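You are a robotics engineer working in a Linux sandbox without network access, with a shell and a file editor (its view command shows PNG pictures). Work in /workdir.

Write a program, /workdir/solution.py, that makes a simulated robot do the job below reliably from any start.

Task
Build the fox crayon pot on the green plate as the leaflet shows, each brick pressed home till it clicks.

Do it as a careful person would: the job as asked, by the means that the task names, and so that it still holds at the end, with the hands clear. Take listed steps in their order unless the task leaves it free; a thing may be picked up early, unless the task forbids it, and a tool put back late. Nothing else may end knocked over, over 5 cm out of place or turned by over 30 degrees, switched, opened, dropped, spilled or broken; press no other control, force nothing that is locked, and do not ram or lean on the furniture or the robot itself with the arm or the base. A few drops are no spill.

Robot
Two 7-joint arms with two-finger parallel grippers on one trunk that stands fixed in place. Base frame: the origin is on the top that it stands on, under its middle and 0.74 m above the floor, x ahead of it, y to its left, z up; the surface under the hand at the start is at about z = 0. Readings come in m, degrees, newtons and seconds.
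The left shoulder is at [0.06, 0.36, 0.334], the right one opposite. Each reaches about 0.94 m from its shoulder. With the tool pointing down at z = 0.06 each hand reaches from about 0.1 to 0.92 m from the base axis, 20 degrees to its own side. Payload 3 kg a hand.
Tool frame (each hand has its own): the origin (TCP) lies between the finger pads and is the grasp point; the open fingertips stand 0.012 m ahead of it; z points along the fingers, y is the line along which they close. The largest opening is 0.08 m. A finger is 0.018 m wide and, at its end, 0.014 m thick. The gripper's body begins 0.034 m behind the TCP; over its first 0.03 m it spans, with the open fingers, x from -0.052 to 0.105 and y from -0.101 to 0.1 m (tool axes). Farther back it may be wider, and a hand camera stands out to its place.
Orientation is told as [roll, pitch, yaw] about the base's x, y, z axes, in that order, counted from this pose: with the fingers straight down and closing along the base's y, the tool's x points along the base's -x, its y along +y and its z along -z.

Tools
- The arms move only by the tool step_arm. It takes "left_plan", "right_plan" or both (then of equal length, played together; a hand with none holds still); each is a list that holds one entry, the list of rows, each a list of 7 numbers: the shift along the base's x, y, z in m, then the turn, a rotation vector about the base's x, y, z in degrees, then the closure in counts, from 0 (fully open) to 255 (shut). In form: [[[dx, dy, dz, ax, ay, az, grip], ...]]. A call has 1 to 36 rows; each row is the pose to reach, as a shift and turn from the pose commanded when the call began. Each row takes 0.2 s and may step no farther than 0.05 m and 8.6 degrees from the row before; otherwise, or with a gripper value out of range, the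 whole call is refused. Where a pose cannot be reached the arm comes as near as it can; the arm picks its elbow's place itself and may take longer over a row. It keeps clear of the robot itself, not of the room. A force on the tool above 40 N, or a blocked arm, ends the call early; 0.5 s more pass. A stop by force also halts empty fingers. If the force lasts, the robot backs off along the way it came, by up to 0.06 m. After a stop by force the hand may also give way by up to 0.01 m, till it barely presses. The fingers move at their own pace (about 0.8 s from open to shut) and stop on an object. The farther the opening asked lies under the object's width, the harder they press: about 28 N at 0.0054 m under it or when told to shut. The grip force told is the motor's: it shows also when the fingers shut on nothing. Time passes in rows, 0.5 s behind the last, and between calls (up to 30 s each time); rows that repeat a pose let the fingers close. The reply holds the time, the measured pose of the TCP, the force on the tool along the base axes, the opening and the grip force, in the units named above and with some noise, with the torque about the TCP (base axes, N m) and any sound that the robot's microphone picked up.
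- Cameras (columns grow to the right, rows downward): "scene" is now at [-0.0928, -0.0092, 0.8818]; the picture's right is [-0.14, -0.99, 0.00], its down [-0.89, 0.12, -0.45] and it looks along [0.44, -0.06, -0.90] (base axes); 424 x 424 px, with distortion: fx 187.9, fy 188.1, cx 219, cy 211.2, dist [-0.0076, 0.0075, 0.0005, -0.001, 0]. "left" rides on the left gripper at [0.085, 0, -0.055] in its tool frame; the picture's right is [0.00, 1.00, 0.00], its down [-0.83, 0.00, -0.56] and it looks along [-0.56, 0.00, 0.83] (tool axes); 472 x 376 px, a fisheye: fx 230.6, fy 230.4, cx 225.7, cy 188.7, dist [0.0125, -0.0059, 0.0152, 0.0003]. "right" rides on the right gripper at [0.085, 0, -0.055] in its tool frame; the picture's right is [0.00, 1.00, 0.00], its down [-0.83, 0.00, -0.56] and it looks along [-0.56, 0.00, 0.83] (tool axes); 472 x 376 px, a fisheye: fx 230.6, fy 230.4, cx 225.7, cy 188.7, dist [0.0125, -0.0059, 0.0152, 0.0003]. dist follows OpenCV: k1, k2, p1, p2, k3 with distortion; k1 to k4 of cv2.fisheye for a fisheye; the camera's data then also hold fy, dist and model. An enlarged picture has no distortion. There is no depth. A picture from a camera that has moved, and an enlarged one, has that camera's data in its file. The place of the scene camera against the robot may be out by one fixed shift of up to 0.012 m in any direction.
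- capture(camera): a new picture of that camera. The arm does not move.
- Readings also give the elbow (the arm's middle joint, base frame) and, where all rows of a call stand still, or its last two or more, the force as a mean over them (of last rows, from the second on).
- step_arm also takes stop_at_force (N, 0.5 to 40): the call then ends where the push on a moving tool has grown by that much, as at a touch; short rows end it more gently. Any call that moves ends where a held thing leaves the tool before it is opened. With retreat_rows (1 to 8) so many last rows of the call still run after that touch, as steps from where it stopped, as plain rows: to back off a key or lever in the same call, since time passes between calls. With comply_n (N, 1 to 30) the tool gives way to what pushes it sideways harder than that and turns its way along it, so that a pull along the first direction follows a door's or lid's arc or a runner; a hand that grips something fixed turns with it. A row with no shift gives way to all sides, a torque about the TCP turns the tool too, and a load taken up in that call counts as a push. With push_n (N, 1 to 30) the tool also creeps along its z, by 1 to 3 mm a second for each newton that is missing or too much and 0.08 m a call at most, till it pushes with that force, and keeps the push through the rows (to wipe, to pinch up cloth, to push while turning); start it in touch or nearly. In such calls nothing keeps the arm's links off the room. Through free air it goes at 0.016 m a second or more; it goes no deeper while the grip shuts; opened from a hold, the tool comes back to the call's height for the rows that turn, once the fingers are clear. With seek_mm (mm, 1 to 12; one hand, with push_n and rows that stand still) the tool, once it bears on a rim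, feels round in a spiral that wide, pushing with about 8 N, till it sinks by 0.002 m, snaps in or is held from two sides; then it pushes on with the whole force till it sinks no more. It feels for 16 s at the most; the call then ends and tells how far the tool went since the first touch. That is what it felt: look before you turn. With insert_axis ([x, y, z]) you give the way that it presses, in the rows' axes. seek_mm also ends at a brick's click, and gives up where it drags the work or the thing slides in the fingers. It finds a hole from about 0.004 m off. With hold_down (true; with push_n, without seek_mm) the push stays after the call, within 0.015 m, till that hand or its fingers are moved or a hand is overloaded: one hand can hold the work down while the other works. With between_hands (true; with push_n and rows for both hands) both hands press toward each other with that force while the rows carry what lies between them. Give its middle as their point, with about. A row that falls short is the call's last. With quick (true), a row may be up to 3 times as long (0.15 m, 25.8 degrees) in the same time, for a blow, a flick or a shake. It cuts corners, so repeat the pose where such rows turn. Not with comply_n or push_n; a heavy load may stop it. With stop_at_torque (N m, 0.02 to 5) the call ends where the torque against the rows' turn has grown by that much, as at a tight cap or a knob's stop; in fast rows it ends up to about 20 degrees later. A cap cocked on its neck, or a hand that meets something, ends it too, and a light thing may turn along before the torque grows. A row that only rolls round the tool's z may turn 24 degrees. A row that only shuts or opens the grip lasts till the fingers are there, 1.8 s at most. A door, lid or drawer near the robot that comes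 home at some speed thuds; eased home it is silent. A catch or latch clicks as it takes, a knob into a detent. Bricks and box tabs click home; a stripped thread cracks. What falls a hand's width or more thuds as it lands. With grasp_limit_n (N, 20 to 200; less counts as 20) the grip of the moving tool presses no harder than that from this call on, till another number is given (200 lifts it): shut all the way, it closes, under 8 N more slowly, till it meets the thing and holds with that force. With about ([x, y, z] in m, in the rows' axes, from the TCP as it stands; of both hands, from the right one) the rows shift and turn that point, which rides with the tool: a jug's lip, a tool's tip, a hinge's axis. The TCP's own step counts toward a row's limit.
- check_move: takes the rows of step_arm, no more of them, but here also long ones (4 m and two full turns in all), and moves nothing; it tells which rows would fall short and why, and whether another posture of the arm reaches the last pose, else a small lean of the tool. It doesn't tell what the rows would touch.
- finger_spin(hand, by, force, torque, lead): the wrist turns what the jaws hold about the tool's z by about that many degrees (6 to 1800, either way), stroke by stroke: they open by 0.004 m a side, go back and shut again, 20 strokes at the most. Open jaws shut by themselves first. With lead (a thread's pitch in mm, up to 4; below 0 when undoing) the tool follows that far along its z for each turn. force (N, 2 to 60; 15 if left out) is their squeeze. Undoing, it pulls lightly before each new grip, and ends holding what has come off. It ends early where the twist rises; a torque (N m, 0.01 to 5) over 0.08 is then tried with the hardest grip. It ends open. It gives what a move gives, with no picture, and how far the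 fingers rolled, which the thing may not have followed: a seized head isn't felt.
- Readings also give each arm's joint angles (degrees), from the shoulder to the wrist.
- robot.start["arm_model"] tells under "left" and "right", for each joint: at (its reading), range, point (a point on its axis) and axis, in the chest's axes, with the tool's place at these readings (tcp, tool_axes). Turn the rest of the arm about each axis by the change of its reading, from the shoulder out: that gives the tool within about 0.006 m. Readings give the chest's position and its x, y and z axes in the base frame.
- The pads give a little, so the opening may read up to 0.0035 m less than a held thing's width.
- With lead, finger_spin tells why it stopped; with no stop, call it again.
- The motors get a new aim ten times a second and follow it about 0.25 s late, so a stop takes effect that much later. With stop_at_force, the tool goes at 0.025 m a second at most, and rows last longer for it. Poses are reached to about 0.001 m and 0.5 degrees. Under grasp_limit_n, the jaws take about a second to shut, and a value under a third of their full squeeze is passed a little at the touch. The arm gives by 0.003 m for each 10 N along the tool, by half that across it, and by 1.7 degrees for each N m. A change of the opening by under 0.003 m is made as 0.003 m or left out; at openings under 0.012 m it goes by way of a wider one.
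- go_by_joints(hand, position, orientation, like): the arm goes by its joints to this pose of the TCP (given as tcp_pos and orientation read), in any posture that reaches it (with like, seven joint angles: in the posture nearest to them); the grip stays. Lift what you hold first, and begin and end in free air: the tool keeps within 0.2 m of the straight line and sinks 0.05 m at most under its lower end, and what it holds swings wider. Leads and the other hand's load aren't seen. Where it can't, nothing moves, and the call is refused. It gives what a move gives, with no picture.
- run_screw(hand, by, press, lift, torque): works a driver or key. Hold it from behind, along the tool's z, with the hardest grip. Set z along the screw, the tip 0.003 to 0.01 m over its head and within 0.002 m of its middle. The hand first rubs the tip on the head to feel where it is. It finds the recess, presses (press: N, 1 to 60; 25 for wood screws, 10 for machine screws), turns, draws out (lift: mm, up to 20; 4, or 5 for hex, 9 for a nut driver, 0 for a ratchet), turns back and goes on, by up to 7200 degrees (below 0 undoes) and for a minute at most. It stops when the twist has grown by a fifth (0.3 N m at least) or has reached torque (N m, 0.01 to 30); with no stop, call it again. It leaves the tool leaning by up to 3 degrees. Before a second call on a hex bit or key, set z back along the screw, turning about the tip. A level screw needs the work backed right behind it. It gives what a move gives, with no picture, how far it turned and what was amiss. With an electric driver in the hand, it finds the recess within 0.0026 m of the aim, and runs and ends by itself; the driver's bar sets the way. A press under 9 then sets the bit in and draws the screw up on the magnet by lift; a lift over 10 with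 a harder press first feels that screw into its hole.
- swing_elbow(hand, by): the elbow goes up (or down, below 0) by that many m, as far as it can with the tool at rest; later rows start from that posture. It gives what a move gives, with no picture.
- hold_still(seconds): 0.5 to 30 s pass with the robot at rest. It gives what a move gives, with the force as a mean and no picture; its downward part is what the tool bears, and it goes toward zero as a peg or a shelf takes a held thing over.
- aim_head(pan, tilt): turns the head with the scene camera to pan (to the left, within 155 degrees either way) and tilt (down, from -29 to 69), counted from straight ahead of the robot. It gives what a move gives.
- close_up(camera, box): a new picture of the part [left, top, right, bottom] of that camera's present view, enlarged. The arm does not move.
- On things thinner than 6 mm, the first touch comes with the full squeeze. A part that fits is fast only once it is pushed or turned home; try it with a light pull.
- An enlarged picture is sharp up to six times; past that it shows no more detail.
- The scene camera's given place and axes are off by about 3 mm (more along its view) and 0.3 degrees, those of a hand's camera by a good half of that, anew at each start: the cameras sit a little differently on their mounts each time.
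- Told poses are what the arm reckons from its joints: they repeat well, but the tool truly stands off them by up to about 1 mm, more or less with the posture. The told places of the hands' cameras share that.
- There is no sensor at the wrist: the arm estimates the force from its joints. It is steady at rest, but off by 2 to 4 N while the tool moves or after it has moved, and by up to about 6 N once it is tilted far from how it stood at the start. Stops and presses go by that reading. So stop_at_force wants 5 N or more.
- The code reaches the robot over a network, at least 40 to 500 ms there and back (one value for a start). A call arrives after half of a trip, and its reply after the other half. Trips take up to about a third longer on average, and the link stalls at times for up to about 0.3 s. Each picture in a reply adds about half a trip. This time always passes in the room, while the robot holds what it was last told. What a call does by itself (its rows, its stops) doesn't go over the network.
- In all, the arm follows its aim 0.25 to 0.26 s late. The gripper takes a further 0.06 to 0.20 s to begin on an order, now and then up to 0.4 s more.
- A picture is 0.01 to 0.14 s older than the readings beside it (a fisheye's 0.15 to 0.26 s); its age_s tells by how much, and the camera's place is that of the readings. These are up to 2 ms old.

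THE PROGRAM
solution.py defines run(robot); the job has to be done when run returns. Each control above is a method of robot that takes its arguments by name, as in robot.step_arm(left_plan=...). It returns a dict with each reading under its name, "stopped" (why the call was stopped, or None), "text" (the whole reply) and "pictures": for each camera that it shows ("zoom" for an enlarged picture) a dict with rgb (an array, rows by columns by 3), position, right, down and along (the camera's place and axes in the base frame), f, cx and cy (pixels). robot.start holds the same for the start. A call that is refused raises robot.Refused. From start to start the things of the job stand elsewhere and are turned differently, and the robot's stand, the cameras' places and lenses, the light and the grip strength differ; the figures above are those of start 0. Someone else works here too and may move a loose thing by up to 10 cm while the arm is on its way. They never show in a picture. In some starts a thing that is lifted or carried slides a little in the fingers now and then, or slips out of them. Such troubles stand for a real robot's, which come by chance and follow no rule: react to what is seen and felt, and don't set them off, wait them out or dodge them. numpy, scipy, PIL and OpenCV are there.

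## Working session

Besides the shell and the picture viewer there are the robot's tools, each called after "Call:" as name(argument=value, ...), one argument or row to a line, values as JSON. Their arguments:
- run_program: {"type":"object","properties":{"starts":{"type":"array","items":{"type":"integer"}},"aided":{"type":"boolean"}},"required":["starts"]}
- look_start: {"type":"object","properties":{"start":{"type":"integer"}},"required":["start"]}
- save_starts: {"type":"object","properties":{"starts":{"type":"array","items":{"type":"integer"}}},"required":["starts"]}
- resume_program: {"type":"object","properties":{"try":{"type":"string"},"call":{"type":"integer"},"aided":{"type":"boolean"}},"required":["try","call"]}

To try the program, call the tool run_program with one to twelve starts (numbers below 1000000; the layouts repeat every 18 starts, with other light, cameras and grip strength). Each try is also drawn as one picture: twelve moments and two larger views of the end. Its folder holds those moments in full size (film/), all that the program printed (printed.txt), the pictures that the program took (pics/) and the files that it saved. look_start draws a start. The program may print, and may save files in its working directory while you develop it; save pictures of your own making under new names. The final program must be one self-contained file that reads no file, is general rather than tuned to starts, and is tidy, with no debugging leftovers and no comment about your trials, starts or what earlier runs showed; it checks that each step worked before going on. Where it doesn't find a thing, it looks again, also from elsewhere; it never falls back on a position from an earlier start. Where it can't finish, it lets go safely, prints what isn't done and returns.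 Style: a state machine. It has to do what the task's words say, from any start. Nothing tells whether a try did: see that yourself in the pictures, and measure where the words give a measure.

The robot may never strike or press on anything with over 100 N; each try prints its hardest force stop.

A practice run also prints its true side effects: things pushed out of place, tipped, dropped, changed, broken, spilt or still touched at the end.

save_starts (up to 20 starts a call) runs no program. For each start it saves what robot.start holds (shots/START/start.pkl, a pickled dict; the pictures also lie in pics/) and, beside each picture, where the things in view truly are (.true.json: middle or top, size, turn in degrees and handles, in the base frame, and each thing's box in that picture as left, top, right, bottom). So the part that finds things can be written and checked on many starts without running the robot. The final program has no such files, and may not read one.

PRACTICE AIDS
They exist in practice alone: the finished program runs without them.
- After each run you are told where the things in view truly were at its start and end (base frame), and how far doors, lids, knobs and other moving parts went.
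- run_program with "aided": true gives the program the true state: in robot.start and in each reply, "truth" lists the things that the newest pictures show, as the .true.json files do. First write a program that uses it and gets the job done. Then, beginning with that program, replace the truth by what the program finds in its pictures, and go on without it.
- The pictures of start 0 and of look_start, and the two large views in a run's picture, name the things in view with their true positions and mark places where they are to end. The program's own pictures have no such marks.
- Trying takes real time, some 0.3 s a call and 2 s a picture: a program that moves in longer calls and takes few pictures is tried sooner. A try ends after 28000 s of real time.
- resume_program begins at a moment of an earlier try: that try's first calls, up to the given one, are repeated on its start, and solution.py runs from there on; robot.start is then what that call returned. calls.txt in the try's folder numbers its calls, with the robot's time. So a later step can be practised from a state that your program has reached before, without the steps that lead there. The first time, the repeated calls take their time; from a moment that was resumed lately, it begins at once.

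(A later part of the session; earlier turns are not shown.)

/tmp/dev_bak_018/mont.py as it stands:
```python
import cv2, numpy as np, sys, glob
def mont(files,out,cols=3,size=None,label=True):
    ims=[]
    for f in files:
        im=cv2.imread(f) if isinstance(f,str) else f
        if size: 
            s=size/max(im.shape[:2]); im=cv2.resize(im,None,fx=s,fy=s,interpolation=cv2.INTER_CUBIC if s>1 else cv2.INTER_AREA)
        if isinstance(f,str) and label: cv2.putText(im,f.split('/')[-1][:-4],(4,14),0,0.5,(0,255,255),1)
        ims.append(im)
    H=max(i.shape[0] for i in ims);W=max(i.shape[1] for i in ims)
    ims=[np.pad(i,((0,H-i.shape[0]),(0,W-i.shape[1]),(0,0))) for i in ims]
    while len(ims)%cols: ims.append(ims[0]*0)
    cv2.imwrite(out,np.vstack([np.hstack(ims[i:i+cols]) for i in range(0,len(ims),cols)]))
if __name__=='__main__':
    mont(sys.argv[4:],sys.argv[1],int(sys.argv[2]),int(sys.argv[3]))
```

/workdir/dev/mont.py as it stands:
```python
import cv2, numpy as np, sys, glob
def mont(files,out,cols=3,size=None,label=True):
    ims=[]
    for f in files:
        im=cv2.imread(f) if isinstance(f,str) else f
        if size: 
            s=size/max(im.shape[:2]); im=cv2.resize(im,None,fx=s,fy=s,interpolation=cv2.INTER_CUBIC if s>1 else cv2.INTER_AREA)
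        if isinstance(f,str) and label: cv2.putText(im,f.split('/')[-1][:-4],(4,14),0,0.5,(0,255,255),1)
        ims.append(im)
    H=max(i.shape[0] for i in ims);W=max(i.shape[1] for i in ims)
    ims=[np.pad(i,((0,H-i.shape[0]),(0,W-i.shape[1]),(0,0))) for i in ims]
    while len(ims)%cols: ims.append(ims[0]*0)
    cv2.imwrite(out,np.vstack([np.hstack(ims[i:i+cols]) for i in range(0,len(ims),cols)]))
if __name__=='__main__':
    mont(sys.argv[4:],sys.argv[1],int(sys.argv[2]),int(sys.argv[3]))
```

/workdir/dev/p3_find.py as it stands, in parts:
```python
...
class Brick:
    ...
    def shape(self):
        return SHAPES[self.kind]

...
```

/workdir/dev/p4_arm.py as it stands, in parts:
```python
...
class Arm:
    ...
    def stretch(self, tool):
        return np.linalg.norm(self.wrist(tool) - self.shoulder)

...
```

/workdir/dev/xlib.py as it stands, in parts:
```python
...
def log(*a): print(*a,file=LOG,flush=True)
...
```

```bash
cd /workdir; cat > dev/sab.sh <<'E'
#!/bin/bash
grep -nE 'SABOTAGE|LOST|FOUND|fallen|^grasp|^inspect|close|set_down \(|DONE|stopped|check |UNSEEN|BACK|^survey|> tamp|> seek|WOUND' $1/log.txt | sed -E 's/  +/ /g; s/np.float64//g; s/ hand would fall short//; s/hold \(/(/; s/stretch.*//; s/([0-9]\.[0-9])[0-9]( |\)|,)/\1\2/g' | cut -c1-${W:-130} | sed -n "${2:-1,80}p"
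E
W=140 dev/sab.sh runs/023_start21 1,42; echo; W=140 dev/sab.sh runs/023_start5 1,60
```

```text
28:survey [('blackround', 1), ('blueround', 2), ('brownslope', 2), ('orangelong', 8), ('orangesquare', 3), ('whitelong', 1), ('whiteround', 
52:inspect [('white', 'long', '(424.0 14.0 5.9) y63.5 t(-0.6 0.3)', (0.9))]
55:grasp left builds white long (0.0 0.0 20.2) y180.0 t(0.0 0.0) w 31.7 open 47.7 
56: close (423.8 13.7 5.9) y63.5 t(0.0 0.2) 0.9 [-0.2 -0.4 -0. ]
58:SABOTAGE 0 0.7 True (350.6 113.8 64.6) y139.5 t(-22.2 18.9)
60:LOST (350.6 113.7 64.6) y139.5 t(-22.2 18.9)
61:> seek 134s
65:inspect [('white', 'long', '(362.5 81.4 3.9) y176.0 t(-1.0 10.7)', (0.5))]
68:grasp left builds white long (0.0 0.0 20.2) y90.0 t(0.0 0.0) w 63.7 open 79.7 
69: close (362.9 93.8 6.0) y175.8 t(-1.6 -22.5) 0.9 [ 0.4 12.4 2.2]
80:DONE step 2: white long brick at studs (4, 2) clicked 158.1
84:inspect [('white', 'square', '(322.5 -0.8 5.1) y38.4 t(-0.4 0.1)', (0.9))]
87:grasp left builds white square (0.0 0.0 20.2) y180.0 t(0.0 0.0) w 31.7 open 47.7 
88: close (322.1 -1.0 5.9) y38.4 t(0.1 0.3) 0.9 [-0.4 -0.2 0.8]
90:SABOTAGE 1 0.8 True (323.3 160.8 42.1) y92.6 t(0.1 -0.1)
92:LOST (323.3 160.7 42.1) y92.6 t(0.1 0.0)
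93:> seek 209s
94: fallen (233.9 6.7 35.7) y165.1 t(9.7 66.1) 0.3 [0. 0.1 0.0 0.0 0.79]
95: fallen (324.6 161.4 29.2) y2.1 t(-0.5 -0.6) 0.9 [0. 0. 0. 0. 1.]
96:FOUND white square (324.6 161.4 29.2) y2.1 t(-0.5 -0.6) tilt 1
99:inspect [('white', 'square', '(324.2 161.3 29.1) y2.3 t(-0.6 -0.5)', (0.8))]
102:grasp left builds white square (0.0 0.0 20.2) y-90.0 t(0.0 0.0) w 31.7 open 47.7 
103: close (324.2 160.9 29.3) y2.0 t(-0.4 -0.2) 0.9 [-0. -0.4 0.2]
114:DONE step 3: white square brick at studs (2, 3) clicked 215.5
117:inspect [('white', 'square', '(160.3 -21.1 0.1) y28.9 t(-0.4 0.2)', (0.9))]
120:grasp left builds white square (0.0 0.0 20.2) y180.0 t(0.0 0.0) w 31.7 open 47.7 
121: close (159.7 -21.8 -0.2) y28.9 t(0.2 0.0) 0.9 [-0.6 -0.7 -0.4]
123:SABOTAGE 2 0.5 True (236.7 67.3 67.1) y121.1 t(19.3 -33.3)
125:LOST (236.7 67.3 67.1) y121.1 t(19.3 -33.3)
126:> seek 281s
127: fallen (237.7 45.5 40.6) y-89.0 t(-88.9 -0.8) 0.7 [0. 0. 0.0 0.0 0.93]
128:FOUND white square (237.7 45.5 40.6) y-89.0 t(-88.9 -0.8) tilt 89
131:inspect [('white', 'square', '(235.5 44.6 40.8) y-89.5 t(-87.3 -0.9)', (0.7))]
134:grasp left MOVES white square (0.0 3.4 11.5) y90.0 t(-0.0 60.5) w 31.7 open 47.7 
138:inspect [('white', 'square', '(235.7 43.9 40.9) y-89.5 t(-86.5 -1.0)', (0.7))]
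141:grasp left MOVES white square (-0.0 3.7 11.0) y90.0 t(-0.0 68.3) w 31.7 open 47.7 
144: check left (240.4 16.6 160.0) y117.7 t(-0.2 0.5) 3 left: row 2, 3 (row 2: joint 3, 5 at its end (1 is at the shoulder); short by 0.002 
145: check left (240.4 16.6 160.0) y117.7 t(-0.2 0.5) 5 left: row 3, 4, 5 (row 3: joint 3, 5 at its end (1 is at the shoulder); short by 0.0
147:inspect [('white', 'square', '(235.6 44.2 40.9) y-89.3 t(-86.4 -1.2)', (0.7))]
150:grasp left MOVES white square (0.0 2.7 12.5) y-90.0 t(-0.0 43.3) w 31.7 open 47.7 
151: close (239.9 40.0 31.8) y-88.8 t(-80.2 -1.4) 0.4 [ 4.3 -4.2 -9.1]
154:inspect [('white', 'square', '(235.5 49.2 40.5) y-89.7 t(-86.6 -0.7)', (0.7))]

25:survey [('blackround', 1), ('blueround', 2), ('brownslope', 2), ('orangelong', 8), ('orangesquare', 3), ('whitelong', 1), ('whiteround', 
50:inspect [('white', 'long', '(334.0 -380.2 6.2) y127.8 t(-0.2 0.1)', (0.9))]
53:grasp right builds white long (0.0 0.0 20.2) y0.0 t(0.0 0.0) w 31.7 open 47.7 
54: close (333.4 -380.5 5.5) y127.8 t(0.2 0.1) 0.9 [-0.6 -0.3 -0.7]
56:SABOTAGE 0 0.3 True (317.6 -293.0 69.3) y14.7 t(47.6 11.1)
58:LOST (317.6 -293.0 69.3) y14.7 t(47.6 11.1)
59:> seek 149s
64:inspect [('white', 'long', '(267.9 -294.6 6.8) y35.0 t(0.0 0.4)', (0.9))]
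67:grasp right builds white long (3.1 0.0 22.1) y0.0 t(15.0 0.0) w 31.7 open 47.7 
68: close (269.0 -294.3 5.4) y34.9 t(-0.1 0.0) 0.9 [ 1.1 0.3 -1.4]
79:DONE step 2: white long brick at studs (4, 2) clicked 171.3
83:inspect [('white', 'square', '(410.6 -423.9 6.0) y72.2 t(-0.5 0.2)', (0.9))]
86:grasp right builds white square (0.0 0.0 20.2) y0.0 t(0.0 0.0) w 31.7 open 47.7 
87: close (410.2 -423.2 5.7) y72.2 t(-0.0 -0.1) 0.9 [-0.4 0.8 -0.3]
89:SABOTAGE 1 0.7 True (340.7 -162.7 69.0) y35.2 t(38.6 26.2)
91:LOST (340.8 -162.8 69.0) y35.2 t(38.5 26.2)
92:> seek 230s
94: fallen (278.4 -108.9 21.5) y-30.1 t(0.0 -0.5) 0.8 [0. 0. 0.2 0. 0.5 ]
95:FOUND white square (278.4 -108.9 21.5) y-30.1 t(0.0 -0.5) tilt 179
99:inspect [('white', 'square', '(105.7 -216.7 0.5) y2.3 t(-0.5 0.2)', (0.8))]
104:grasp left builds white square (0.0 10.1 22.1) y-90.0 t(0.0 15.0) w 31.7 open 47.7 
105: close (104.7 -216.9 -0.0) y2.1 t(0.0 0.2) 0.9 [-1. -0.2 -0.6]
116:DONE step 3: white square brick at studs (2, 3) clicked 247.3
121:inspect [('white', 'square', '(278.9 -109.8 23.5) y-30.0 t(-0.4 -0.3)', (0.8))]
124:grasp right MOVES white square (0.0 2.4 0.9) y-90.0 t(0.0 15.5) w 31.7 open 47.7 
125: close (279.1 -109.5 22.4) y-30.0 t(-0.1 -0.0) 0.8 [ 0.2 0.3 -1.1]
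127:set_down (188.7 -70.0 29.3) y-90.0 t(-65.5 -0.0)
128:> seek 331s
130: fallen (207.1 -184.9 24.4) y177.8 t(3.5 76.3) 0.4 [0. 0. 0. 0. 0.94]
131: fallen (-11.4 4.2 1.6) y1.9 t(-0.2 -70.8) 0.5 [0. 0. 0.7 0. 0.03]
132: fallen (-2.5 -4.0 38.7) y-13.9 t(-16.4 -67.0) 0.4 [0. 0. 0.2 0. 0.65]
133: fallen (209.6 -181.6 35.9) y-95.8 t(-84.3 0.8) 0.6 [0. 0. 0. 0. 1.]
134: fallen (12.3 -26.9 43.8) y65.4 t(-0.0 69.7) 0.6 [0. 0. 0.4 0.0 0.34]
135:FOUND white square (12.3 -26.9 43.8) y65.4 t(-0.0 69.7) tilt 70
139: check left (8.6 -47.7 160.0) y82.8 t(0.0 0.0) 5 left: row 5 (row 5: the arm would meet the robot's body; short by 0.124 m and 18.0 degr
140: check left (8.6 -47.7 160.0) y82.8 t(0.0 0.0) 6 left: row 6 (row 6: the arm would meet the robot's body; short by 0.105 m and 24.0 degr
141: check left (8.6 -47.7 160.0) y82.8 t(0.0 0.0) 5 left: row 5 (row 5: the arm would meet the robot's body; short by 0.123 m and 18.0 degr
142: check left (8.6 -47.7 160.0) y82.8 t(0.0 0.0) 6 left: row 6 (row 6: the arm would meet the robot's body; short by 0.105 m and 24.0 degr
143: check left (3.6 -87.4 160.0) y82.8 t(0.0 0.0) 5 left: row 4, 5 (row 4: the arm would meet the robot's body; short by 0.0 m and 2.0 degr
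144: check left (3.6 -87.4 160.0) y82.8 t(0.0 0.0) 6 left: row 6 (row 6: the arm would meet the robot's body; short by 0.052 m and 11.0 degr
145: check left (3.6 -87.4 160.0) y82.8 t(0.0 0.0) 5 left: row 4, 5 (row 4: the arm would meet the robot's body; short by 0.0 m and 2.0 degr
146: check left (3.6 -87.4 160.0) y82.8 t(0.0 0.0) 6 left: row 6 (row 6: the arm would meet the robot's body; short by 0.052 m and 11.0 degr
147:inspect []
148:> seek 420s
149: check left (8.6 -47.7 220.0) y82.8 t(0.0 0.0) 5 left: row 5 (row 5: the arm would meet the robot's body; short by 0.1 m and 16.0 degree
150: check left (8.6 -47.7 220.0) y82.8 t(0.0 0.0) 6 left: row 6 (row 6: the arm would meet the robot's body; short by 0.0 m and 18.0 degree
151: check left (8.6 -47.7 220.0) y82.8 t(0.0 0.0) 5 left: row 5 (row 5: the arm would meet the robot's body; short by 0.1 m and 16.0 degree
152: check left (8.6 -47.7 220.0) y82.8 t(0.0 0.0) 6 left: row 6 (row 6: the arm would meet the robot's body; short by 0.0 m and 18.0 degree
153: check left (3.6 -87.4 220.0) y82.8 t(0.0 0.0) 5 left: row 4, 5 (row 4: the arm would meet the robot's body; short by 0.009 m and 1.0 de
154: check left (3.6 -87.4 220.0) y82.8 t(0.0 0.0) 6 left: row 6 (row 6: the arm would meet the robot's body; short by 0.025 m and 5.0 degre
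155: check left (3.6 -87.4 220.0) y82.8 t(0.0 0.0) 5 left: row 4, 5 (row 4: the arm would meet the robot's body; short by 0.009 m and 1.0 de
156: check left (3.6 -87.4 220.0) y82.8 t(0.0 0.0) 6 left: row 6 (row 6: the arm would meet the robot's body; short by 0.025 m and 5.0 degre
157: check left (4.6 25.6 220.0) y80.6 t(2.4 14.7) 5 left: row 5 (row 5: the arm would meet the robot's body; short by 0.047 m and 8.0 degre
158: check left (4.6 25.6 220.0) y80.6 t(2.4 14.7) 6 left: row 6 (row 6: the arm would meet the robot's body; short by 0.077 m and 20.0 degr
159: check left (4.6 25.6 220.0) y80.6 t(2.4 14.7) 5 left: row 5 (row 5: the arm would meet the robot's body; short by 0.047 m and 8.0 degre
160: check left (4.6 25.6 220.0) y80.6 t(2.4 14.7) 6 left: row 6 (row 6: the arm would meet the robot's body; short by 0.077 m and 20.0 degr
161: check left (-1.8 -13.8 220.0) y80.6 t(2.4 14.7) 5 left: row 5 (row 5: the arm would meet the robot's body; short by 0.096 m and 15.0 de
162: check left (-1.8 -13.8 220.0) y80.6 t(2.4 14.7) 6 left: row 6 (row 6: the arm would meet the robot's body; short by 0.101 m and 25.0 de
163: check left (-1.8 -13.8 220.0) y80.6 t(2.4 14.7) 5 left: row 5 (row 5: the arm would meet the robot's body; short by 0.096 m and 15.0 de
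164: check left (-1.8 -13.8 220.0) y80.6 t(2.4 14.7) 6 left: row 6 (row 6: the arm would meet the robot's body; short by 0.101 m and 25.0 de
```

```bash
cd /workdir/runs; python3 ../dev/mont.py /tmp/m.png 4 400 023_start21/{026_lost,028_fallen,029_i02,032_g02}.jpg $(ls 023_start5/*fallen.jpg | sed -n '2,5p'); ls 023_start5/*.jpg | sed -n 20,40p | xargs -n1 basename | tr '\n' ' '
```

```text
020_m01.jpg 021_m01.jpg 022_m01.jpg 023_i02.jpg 024_g02.jpg 025_lost.jpg 026_odd.jpg 027_fallen.jpg 028_fallen.jpg 029_fallen.jpg 030_odd.jpg 031_fallen.jpg 032_fallen.jpg 033_i02.jpg 034_lost.jpg 035_odd.jpg 036_odd.jpg 037_lost.jpg 038_odd.jpg 039_odd.jpg 040_lost.jpg 
```

View /tmp/m.png

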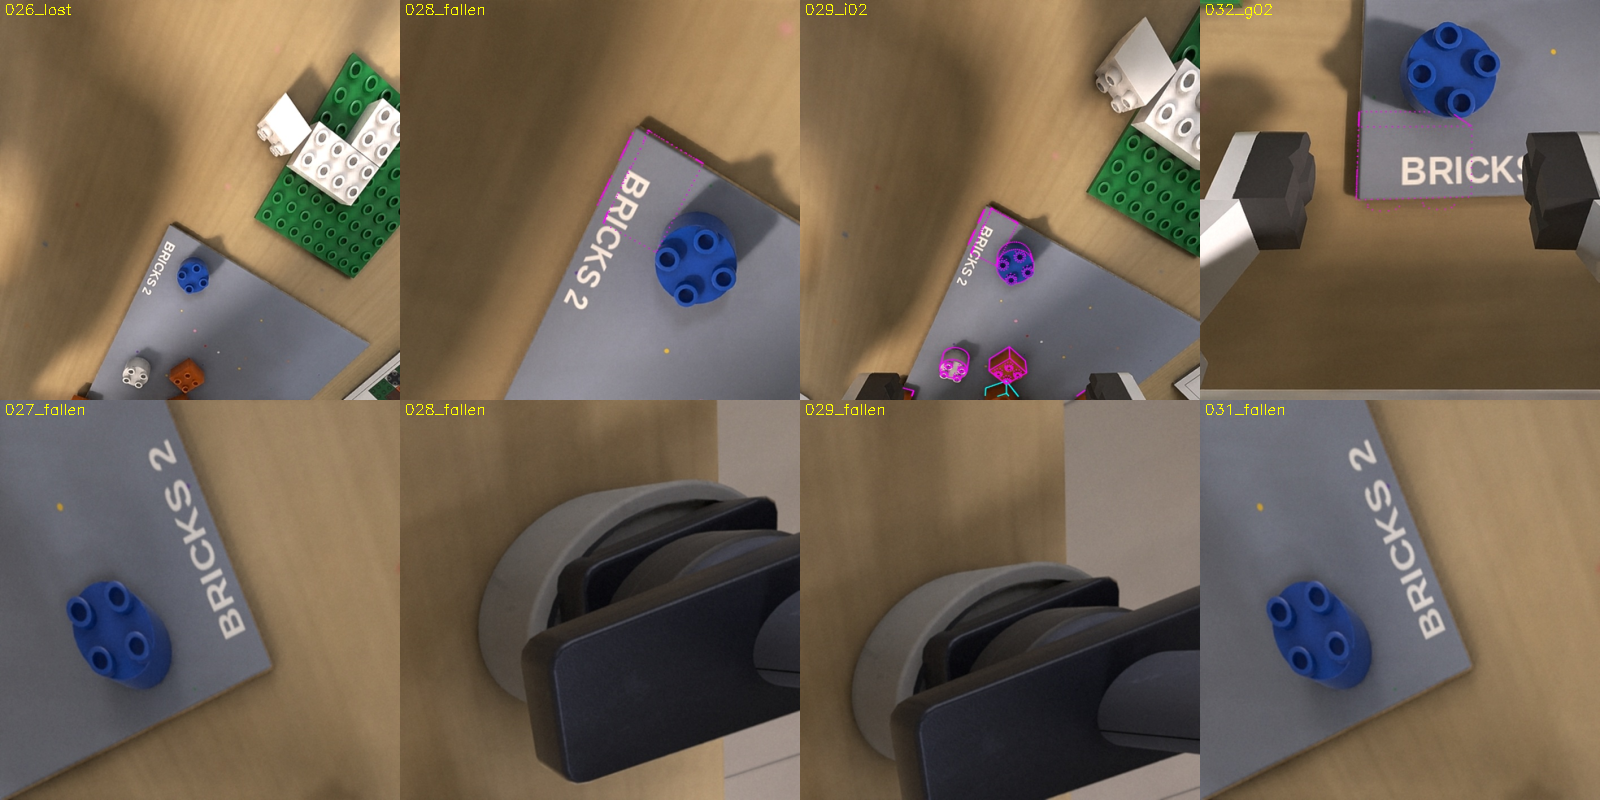

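```bash
cd /workdir/runs; python3 ../dev/mont.py /tmp/m.png 3 500 023_start5/{025_lost,026_odd,030_odd}.jpg; W=140 ../dev/sab.sh 023_start2 1,400 | grep -vE 'LOST|> seek|^[0-9]+:inspect \[\(|check ' | sed -n 14,75p
```

```text
93: fallen (355.0 120.5 10.5) y-2.4 t(0.0 0.2) 0.8 [0. 0. 0. 0. 1.]
94:FOUND white square (355.0 120.5 10.5) y-2.4 t(0.0 0.2) tilt 0
100:grasp left builds white square (0.0 0.0 20.2) y-90.0 t(0.0 0.0) w 31.7 open 47.7 
101: close (354.9 119.7 10.3) y-2.4 t(0.0 0.6) 0.9 [-0.1 -0.9 -0.1]
111:DONE step 3: white square brick at studs (2, 3) clicked 206.5
118:grasp right builds white square (0.0 0.0 20.2) y0.0 t(0.0 0.0) w 31.7 open 47.7 
119: close (318.6 -310.2 6.2) y43.4 t(-0.2 -0.4) 0.9 [ 0.3 -0.3 -0.4]
121:SABOTAGE 2 0.3 True (317.9 -208.1 66.6) y30.3 t(33.6 19.2)
126: fallen (232.4 -101.5 9.6) y83.5 t(15.6 -20.8) 0.3 [0. 0. 0. 0. 0.94]
127: fallen (305.9 -292.6 21.9) y98.8 t(81.1 8.8) 0.8 [0. 0. 0. 0. 1.]
128:FOUND white square (305.9 -292.6 21.9) y98.8 t(81.1 8.8) tilt 90
135:grasp right MOVES white square (-0.0 6.3 15.9) y-90.0 t(-0.0 44.8) w 31.7 open 47.7 
136: close (306.9 -292.0 21.6) y98.7 t(81.2 8.7) 0.9 [-0. 1.3 -1.1]
138:set_down (177.5 50.0 11.0) y90.0 t(14.8 0.0)
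144: WOUND UP [163.6, 11.3, -82.3, 151.7, -41.5, 28.6, 118.8]
150:grasp right builds white square (0.0 0.0 20.2) y90.0 t(0.0 0.0) w 31.7 open 47.7 
151: close (183.6 50.2 0.0) y-0.0 t(0.0 -0.4) 0.9 [ 0.2 0.4 -0.5]
162:DONE step 3: white square brick at studs (6, 3) clicked 300.6
168:grasp right builds orange square (0.0 0.0 20.2) y0.0 t(0.0 0.0) w 31.7 open 47.7 
169: close (388.7 -85.8 5.7) y65.3 t(-0.1 -0.3) 0.9 [-0.4 0.4 2.2]
171:SABOTAGE 3 0.8 True (390.0 78.7 42.3) y177.4 t(0.0 0.1)
175: fallen (239.0 308.0 16.4) y-48.7 t(-47.1 -39.2) 0.3 [0.1 0. 0.3 0.5 0.01]
176: fallen (410.8 323.5 47.5) y-103.6 t(-75.1 -0.9) 0.4 [0.0 0. 0.5 0.3 0.22]
177: fallen (397.4 304.2 25.2) y-53.3 t(1.2 45.2) 0.4 [0.5 0. 0. 0.2 0.09]
178: fallen (272.1 250.4 42.4) y-140.5 t(-29.0 29.4) 0.6 [0.2 0. 0. 0.0 0.44]
179: fallen (406.1 330.2 50.9) y-137.8 t(25.2 -39.3) 0.4 [0.0 0. 0.3 0.2 0.5 ]
180: fallen (272.0 358.2 50.0) y-141.5 t(13.6 -22.2) 0.3 [0.0 0.0 0.1 0.0 0.32]
181: fallen (390.1 78.8 10.9) y88.0 t(-0.1 -0.0) 0.8 [1. 0. 0. 0. 0.]
182:FOUND orange square (390.1 78.8 10.9) y88.0 t(-0.1 -0.0) tilt 0
188:grasp right builds orange square (0.0 0.0 20.2) y90.0 t(0.0 0.0) w 31.7 open 47.7 
189: close (390.4 79.0 10.6) y87.8 t(0.2 -0.0) 0.9 [ 0.3 0.6 -0.8]
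200:DONE step 4: orange square brick at studs (2, 5) clicked 422.2
207:grasp right builds orange long (0.0 0.0 20.2) y0.0 t(0.0 0.0) w 31.7 open 47.7 
208: close (315.6 -169.3 6.0) y113.1 t(0.2 -0.3) 0.8 [-1.7 -0.2 0.7]
210:SABOTAGE 4 0.9 True (396.3 30.7 43.0) y178.0 t(-0.0 -0.1)
215: fallen (305.9 274.4 20.4) y-90.3 t(-87.8 0.2) 0.3 [0.2 0. 0. 0.0 0.48]
216: fallen (386.5 1.9 14.7) y-2.8 t(-2.7 -86.6) 0.8 [1. 0. 0. 0. 0.]
217:FOUND orange long (386.5 1.9 14.7) y-2.8 t(-2.7 -86.6) tilt 88
223:grasp right builds orange long (0.0 0.0 20.2) y0.0 t(0.0 0.0) w 31.7 open 47.7 
224: close (375.7 -177.7 11.0) y91.4 t(4.7 3.3) 0.3 [-1.7 -1.9 6.2]
227:inspect []
231:grasp right builds orange long (0.0 0.0 20.2) y0.0 t(0.0 0.0) w 31.7 open 47.7 
232: close (372.5 -101.1 6.0) y91.1 t(0.1 -0.4) 0.9 [-0.6 -0.3 1.2]
244:DONE step 4: orange long brick at studs (6, 6) clicked 502.2
252:grasp left builds orange long (-13.0 0.0 20.2) y180.0 t(0.0 0.0) w 31.7 open 40.7 
253: close (380.1 302.1 5.7) y92.4 t(0.0 0.1) 0.9 [-2. -0.3 1. ]
255:SABOTAGE 5 1.0 True (424.3 103.9 42.3) y88.1 t(-0.0 -0.2)
260: fallen (488.1 101.2 21.5) y88.8 t(-0.2 0.2) 0.8 [0.6 0. 0.1 0.5 0. ]
261:FOUND orange long (488.1 101.2 21.5) y88.8 t(-0.2 0.2) tilt 180
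267:grasp left builds orange long (-13.0 0.0 20.2) y180.0 t(0.0 0.0) w 31.7 open 37.7 
268: close (318.6 273.2 5.8) y88.5 t(0.0 0.1) 0.9 [ 0.1 -0.3 0.5]
279:DONE step 4: orange long brick at studs (3, 7) clicked 571.5
287:grasp right builds orange long (0.0 0.0 20.2) y-90.0 t(0.0 0.0) w 63.7 open 79.7 
288: close (454.6 -189.1 6.0) y110.3 t(-0.2 -0.1) 0.9 [ 0.2 -0.1 1.2]
290:SABOTAGE 6 0.3 True (439.3 -109.9 64.8) y123.2 t(-24.8 -15.9)
294: fallen (518.8 -49.8 14.8) y-89.9 t(-89.6 -0.0) 0.7 [0.9 0. 0. 0.0 0. ]
295:FOUND orange long (518.8 -49.8 14.8) y-89.9 t(-89.6 -0.0) tilt 90
303:grasp left builds orange long (0.0 0.0 20.2) y180.0 t(0.0 0.0) w 31.7 open 47.7 
304: close (304.4 377.3 5.5) y86.8 t(0.0 0.1) 0.9 [ 0.1 -0.6 -0.7]
316:DONE step 5: orange long brick at studs (6, 4) clicked 645.9
324:grasp right builds orange long (3.1 0.0 22.1) y0.0 t(15.0 0.0) w 31.7 open 47.7 
325: close (246.1 257.8 6.2) y15.8 t(-0.2 0.0) 0.9 [ 0.4 -0.2 0.4]
```

View /tmp/m.png

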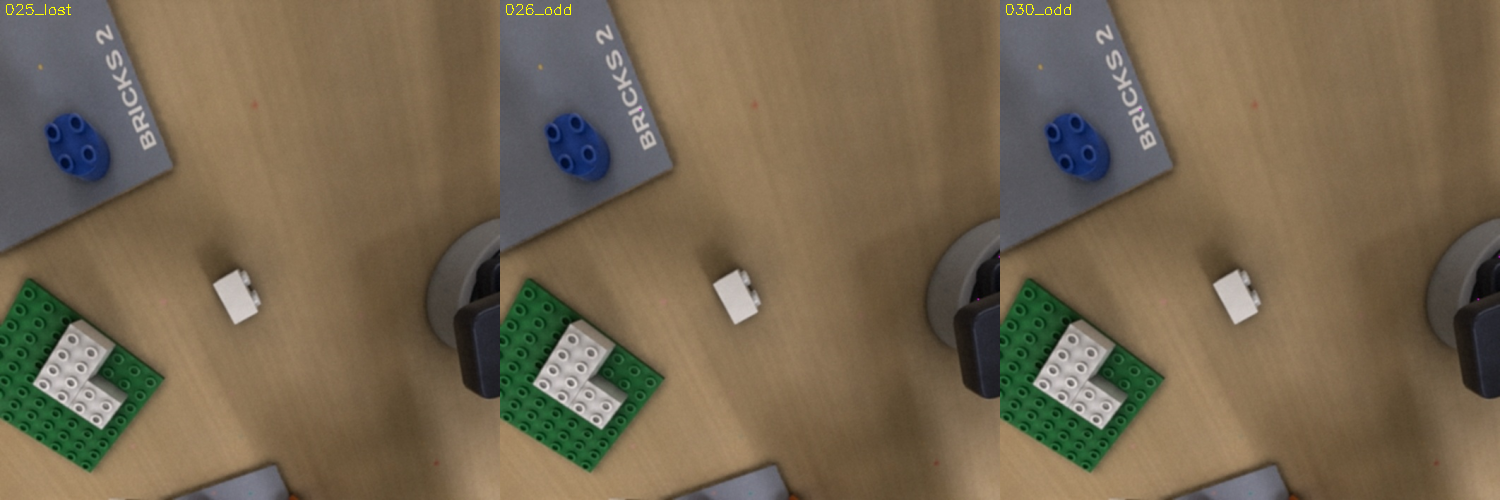

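```bash
cd /workdir/runs; W=150 ../dev/sab.sh 023_start2 1,400 | grep -vE 'LOST|> seek|check ' | sed -n '/DONE step 5: orange long brick at studs (6, 4)/,$p' | sed -n 5,62p
```

```text
327:SABOTAGE 7 0.8 True (338.7 136.1 59.2) y88.5 t(0.1 -0.0)
332: fallen (296.5 165.6 25.7) y-135.9 t(5.6 4.9) 0.8 [0.5 0. 0.2 0.6 0. ]
333:FOUND orange long (296.5 165.6 25.7) y-135.9 t(5.6 4.9) tilt 172
336:inspect [('orange', 'long', '(296.5 164.7 26.7) y-135.8 t(5.1 4.8)', (0.8))]
339:grasp right MOVES orange long (-0.0 -0.0 5.6) y90.0 t(-0.0 -0.1) w 63.7 open 79.7 
340: close (296.4 165.3 26.4) y-135.8 t(5.3 4.8) 0.8 [-0. 0.6 -0.3]
342:set_down (206.8 130.0 32.3) y90.0 t(-45.1 -0.0)
346: fallen (197.2 129.1 46.2) y89.8 t(-86.2 -3.7) 0.7 [0.2 0. 0.6 0.8 0. ]
347:FOUND orange long (197.2 129.1 46.2) y89.8 t(-86.2 -3.7) tilt 90
351:inspect [('orange', 'long', '(234.8 336.6 5.6) y44.9 t(0.6 -0.8)', (0.8))]
354:grasp left MOVES orange long (8.1 0.0 23.1) y0.0 t(43.0 0.0) w 31.7 open 47.7 
355: close (234.8 336.3 5.9) y44.9 t(0.1 -0.0) 0.9 [ 0. -0.3 0.3]
357:set_down (160.0 50.0 7.0) y-72.1 t(-0.0 0.0)
361:inspect [('orange', 'long', '(159.9 50.9 0.4) y111.1 t(-0.5 -0.7)', (0.8))]
364:grasp left builds orange long (0.0 0.0 20.2) y180.0 t(0.0 0.0) w 31.7 open 47.7 
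365: close (160.2 50.0 -0.1) y110.9 t(0.1 0.1) 0.9 [ 0.3 -0.8 -0.6]
376:DONE step 5: orange long brick at studs (3, 3) clicked 782.2
381:inspect [('orange', 'long', '(386.7 2.2 16.3) y-3.1 t(-3.1 -86.8)', (0.6))]
384:grasp right MOVES orange long (-0.0 3.6 11.2) y90.0 t(-0.0 65.1) w 63.7 open 79.7 
386:set_down (375.0 -98.9 12.4) y-50.3 t(-15.3 -12.7)
390:inspect [('orange', 'long', '(373.3 -99.7 5.0) y129.1 t(-0.3 0.1)', (0.8))]
393:grasp right builds orange long (0.0 0.0 20.2) y0.0 t(0.0 0.0) w 31.7 open 47.7 
394: close (373.0 -99.5 5.9) y129.3 t(0.4 -0.1) 0.8 [-0.3 0.2 0.8]
396:SABOTAGE 8 1.0 True (409.9 119.1 59.2) y178.2 t(-0.1 -0.2)
400: fallen (410.5 119.3 29.7) y-2.4 t(0.2 -0.2) 0.9 [0.9 0. 0. 0.1 0. ]
401:FOUND orange long (410.5 119.3 29.7) y-2.4 t(0.2 -0.2) tilt 0
404:inspect [('orange', 'long', '(410.5 118.9 29.6) y-2.5 t(0.3 -0.2)', (0.9))]
407:grasp right builds orange long (0.0 0.0 20.2) y180.0 t(0.0 0.0) w 31.7 open 47.7 
408: close (410.6 119.3 29.8) y-2.5 t(0.3 -0.2) 0.8 [0.2 0.4 0.2]
420:DONE step 6: orange long brick at studs (2, 6) clicked 882.8
423:inspect [('orange', 'long', '(518.5 -50.6 17.3) y-89.9 t(-85.8 -0.0)', (0.7))]
426:grasp right MOVES orange long (0.0 8.4 12.8) y90.0 t(0.0 69.1) w 63.7 open 79.7 
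428:set_down (376.0 -97.0 13.4) y-50.2 t(-18.3 -15.1)
432:inspect [('orange', 'long', '(371.6 -97.8 5.2) y131.3 t(-0.0 0.2)', (0.8))]
435:grasp right builds orange long (13.0 0.0 20.2) y0.0 t(0.0 0.0) w 31.7 open 47.7 
436: close (371.3 -97.6 6.1) y131.3 t(0.3 -0.2) 0.9 [-0.2 0.2 0.9]
438:SABOTAGE 9 0.9 True (418.3 53.4 59.3) y88.3 t(0.0 0.2)
442: fallen (398.2 53.5 65.4) y88.2 t(76.7 -2.1) 0.5 [0.8 0. 0.1 0.1 0. ]
443: fallen (376.2 65.2 67.3) y-64.4 t(40.9 48.7) 0.4 [0.3 0. 0.4 0.7 0. ]
444: fallen (400.2 143.2 28.5) y-176.6 t(0.2 57.8) 0.7 [0.1 0. 0. 0.0 0. ]
445: fallen (411.2 53.4 37.8) y87.9 t(52.2 -1.8) 0.8 [0.9 0. 0. 0.0 0. ]
446:FOUND orange long (411.2 53.4 37.8) y87.9 t(52.2 -1.8) tilt 52
449:inspect [('orange', 'long', '(411.1 53.3 37.9) y87.7 t(52.4 -2.0)', (0.7))]
452:grasp right MOVES orange long (0.0 5.4 16.7) y90.0 t(0.0 37.5) w 63.7 open 69.7 
453: close (411.7 53.5 38.1) y87.5 t(50.9 -2.2) 0.9 [0.6 0.2 0.2]
455:set_down (371.3 -97.6 7.0) y-90.0 t(-0.0 0.0)
458:inspect [('orange', 'long', '(370.6 -97.8 5.2) y90.3 t(-0.5 0.5)', (0.8))]
461:grasp right builds orange long (13.0 0.0 20.2) y0.0 t(0.0 0.0) w 31.7 open 47.7 
462: close (370.5 -97.2 6.1) y90.4 t(0.2 -0.3) 0.9 [-0.2 0.6 0.9]
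473:> tamp 1327s
477:DONE step 6: orange long brick at studs (5, 7) clicked 1051.7
482:inspect [('black', 'round', '(439.8 260.1 2.9) y33.0 t(-0.4 -0.0)', (0.8))]
485:grasp left builds black round (0.0 0.0 20.2) y-90.0 t(0.0 0.0) w 31.7 open 47.7 
486: close (440.0 259.0 4.7) y32.7 t(0.0 0.4) 0.8 [ 0.2 -1. 1.8]
488:SABOTAGE 10 0.7 True (368.8 136.8 82.1) y54.2 t(-24.0 16.7)
493: fallen (168.7 114.7 13.9) y110.8 t(66.0 23.6) 0.5 [0.3 0. 0.3 0.7 0. ]
494: fallen (372.9 182.7 31.5) y-86.1 t(10.9 6.5) 0.4 [0. 0. 0.9 0.2 0. ]
495: fallen (191.8 116.7 1.4) y-91.4 t(9.4 4.7) 0.4 [0.5 0. 0.3 0.6 0. ]
```

```bash
cd /workdir/runs; W=150 ../dev/sab.sh 023_start2 1,400 | grep -vE 'LOST|> seek|check ' | sed -n '/SABOTAGE 10/,$p' | sed -n 5,24p; ls 023_start2/*.jpg | sed -n '/g10/,$p' | xargs -n1 basename | head -30| tr '\n' ' '
```

```text
496: fallen (200.6 119.6 22.4) y-156.8 t(-22.2 18.4) 0.4 [0.4 0. 0.3 0.6 0. ]
497: fallen (377.5 179.1 23.6) y-85.2 t(-1.5 21.6) 0.5 [0. 0. 0.9 0.2 0. ]
498: fallen (191.8 123.3 31.2) y78.4 t(64.8 3.2) 0.5 [0.6 0. 0.2 0.4 0. ]
499: fallen (204.4 155.2 49.0) y-169.1 t(-9.0 76.9) 0.5 [0.5 0. 0.2 0.6 0. ]
500: fallen (375.4 183.4 22.2) y113.6 t(7.4 -1.8) 0.5 [0. 0. 0.9 0.1 0. ]
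501: fallen (204.3 155.8 48.4) y-174.4 t(-13.0 73.0) 0.5 [0.5 0. 0.2 0.6 0. ]
502: fallen (188.2 150.1 23.4) y-106.4 t(64.2 2.6) 0.5 [0.7 0. 0.1 0.3 0. ]
503: fallen (377.5 178.1 21.9) y-175.4 t(-0.9 21.0) 0.6 [0. 0. 0.9 0.1 0. ]
504: fallen (186.0 134.1 15.6) y41.3 t(64.6 3.0) 0.5 [0.6 0. 0.2 0.4 0. ]
505: fallen (378.6 181.8 19.7) y-18.1 t(9.0 16.5) 0.5 [0. 0. 1. 0.2 0. ]
506: fallen (378.6 181.8 19.6) y-10.5 t(8.8 16.4) 0.5 [0. 0. 1. 0.2 0. ]
507: fallen (365.3 110.8 94.0) y-100.7 t(-84.1 2.3) 0.7 [0.9 0. 0. 0.0 0. ]
508: fallen (397.2 138.0 64.5) y-115.2 t(2.0 75.5) 0.6 [0. 0. 0. 0. 0.01]
509: fallen (345.8 144.0 48.6) y178.3 t(2.1 75.6) 0.6 [0. 0. 0.0 0.0 0.01]
510: fallen (318.0 119.0 86.9) y-91.9 t(86.5 -1.8) 0.7 [0. 0. 0.7 0. 0.01]
511:FOUND black round (318.0 119.0 86.9) y-91.9 t(86.5 -1.8) tilt 93
514:inspect []
516: fallen (370.2 181.3 33.5) y-177.6 t(16.7 9.2) 0.4 [0. 0. 0.9 0.1 0. ]
517: fallen (184.2 113.7 -4.7) y-85.7 t(-3.9 9.2) 0.5 [0.4 0. 0.3 0.6 0. ]
518: fallen (175.4 142.2 -4.0) y-65.4 t(5.2 -5.0) 0.4 [0.4 0. 0.3 0.6 0. ]
150_g10.jpg 151_lost.jpg 152_odd.jpg 153_fallen.jpg 154_fallen.jpg 155_fallen.jpg 156_odd.jpg 157_fallen.jpg 158_fallen.jpg 159_fallen.jpg 160_lost.jpg 161_odd.jpg 162_fallen.jpg 163_fallen.jpg 164_fallen.jpg 165_odd.jpg 166_fallen.jpg 167_fallen.jpg 168_fallen.jpg 169_lost.jpg 170_odd.jpg 171_fallen.jpg 172_fallen.jpg 173_fallen.jpg 174_odd.jpg 175_fallen.jpg 176_fallen.jpg 177_fallen.jpg 178_i10.jpg 179_lost.jpg xargs: basename: terminated by signal 13
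```

```bash
cd /workdir/runs/023_start2; python3 ../../dev/mont.py /tmp/m.png 3 520 152_odd.jpg 154_fallen.jpg 153_fallen.jpg 161_odd.jpg 163_fallen.jpg 177_fallen.jpg
```

```text
(no output)
```

View /tmp/m.png

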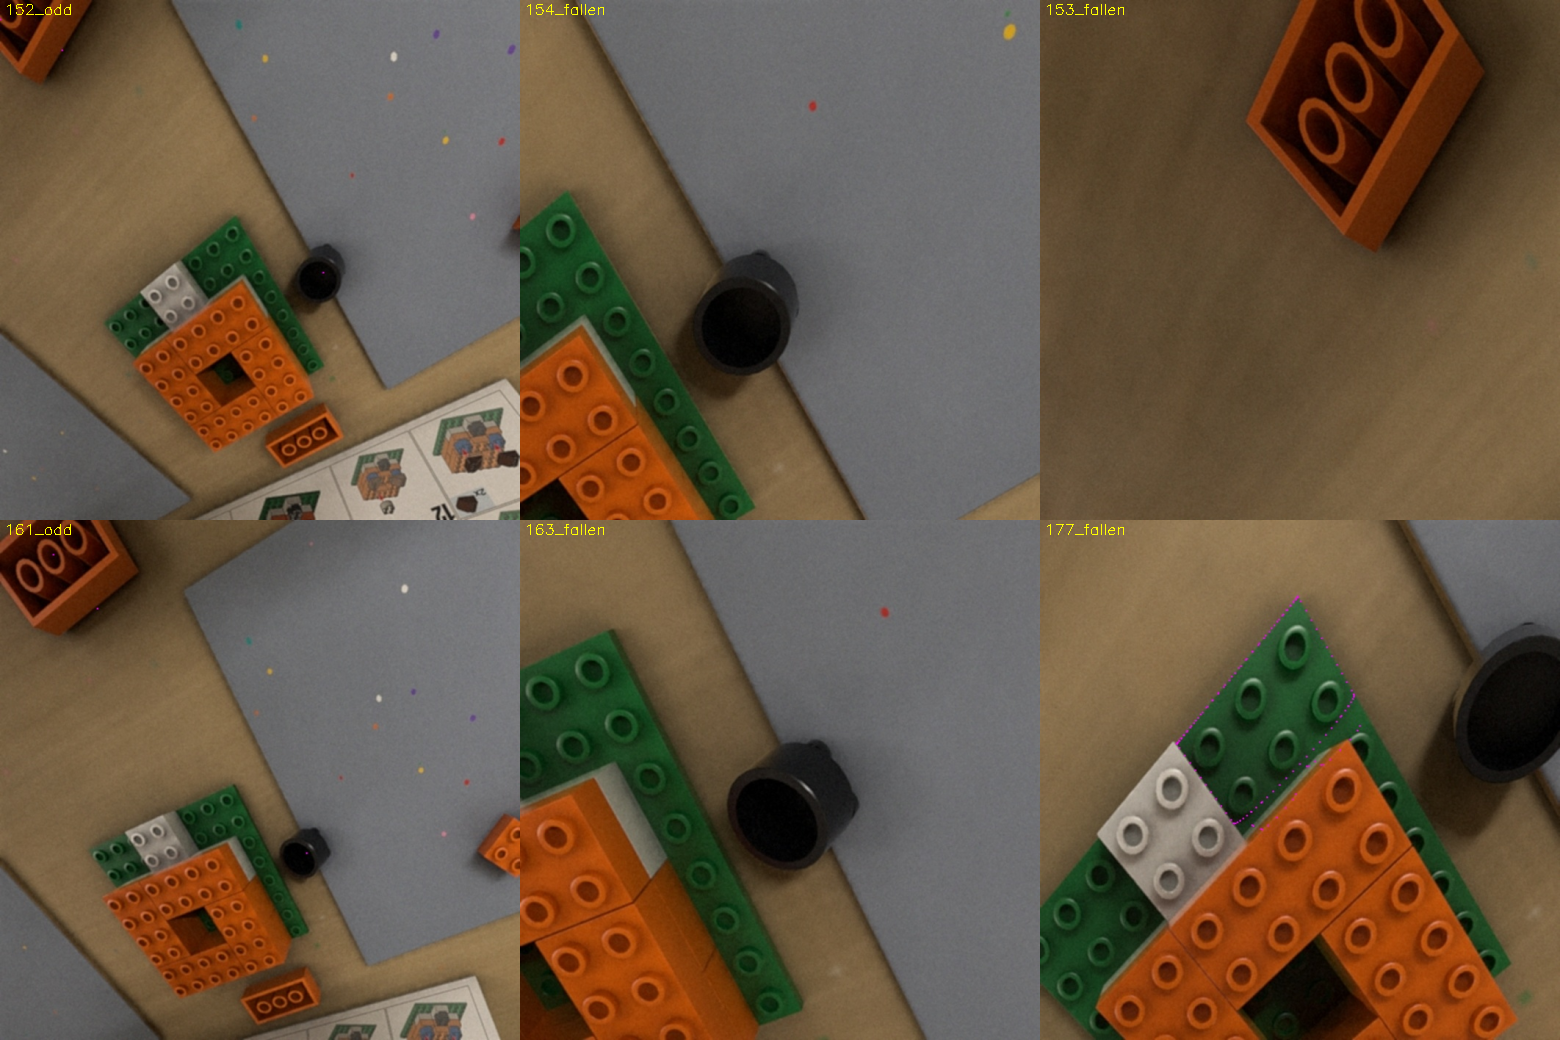

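```bash
cd /workdir/runs/023_start5; grep -E ' F \[' log.txt | awk 'NR<=400' | cut -c1-150 | grep -v click | head -20; python3 - <<'E'
import cv2,numpy as np
im=cv2.imread('/workdir/runs/023_start2/163_fallen.jpg'); h=im.shape[0]
c=im[int(.38*h):int(.72*h),int(.36*h):int(.7*h)]
c=(255*(c/255.)**0.45).astype(np.uint8)
cv2.imwrite('/tmp/m.png',cv2.resize(c,(500,500),interpolation=cv2.INTER_CUBIC))
E
```

```text
       164.8 right [0.3332, -0.0746, 0.0305] miss 2.6 F [-2.1, -0.5, 7.6] w 0.0307   
       240.3 left [0.3247, -0.0308, 0.0315] miss 2.6 F [-1.2, 1.7, 8.8] w 0.0307   
       835.3 right [0.3075, 0.0147, 0.0482] miss 0.0 F [-0.7, 0.9, 0.4] w 0.0409  stopped in row 3 (right hand): the force on the tool changed by as m
```

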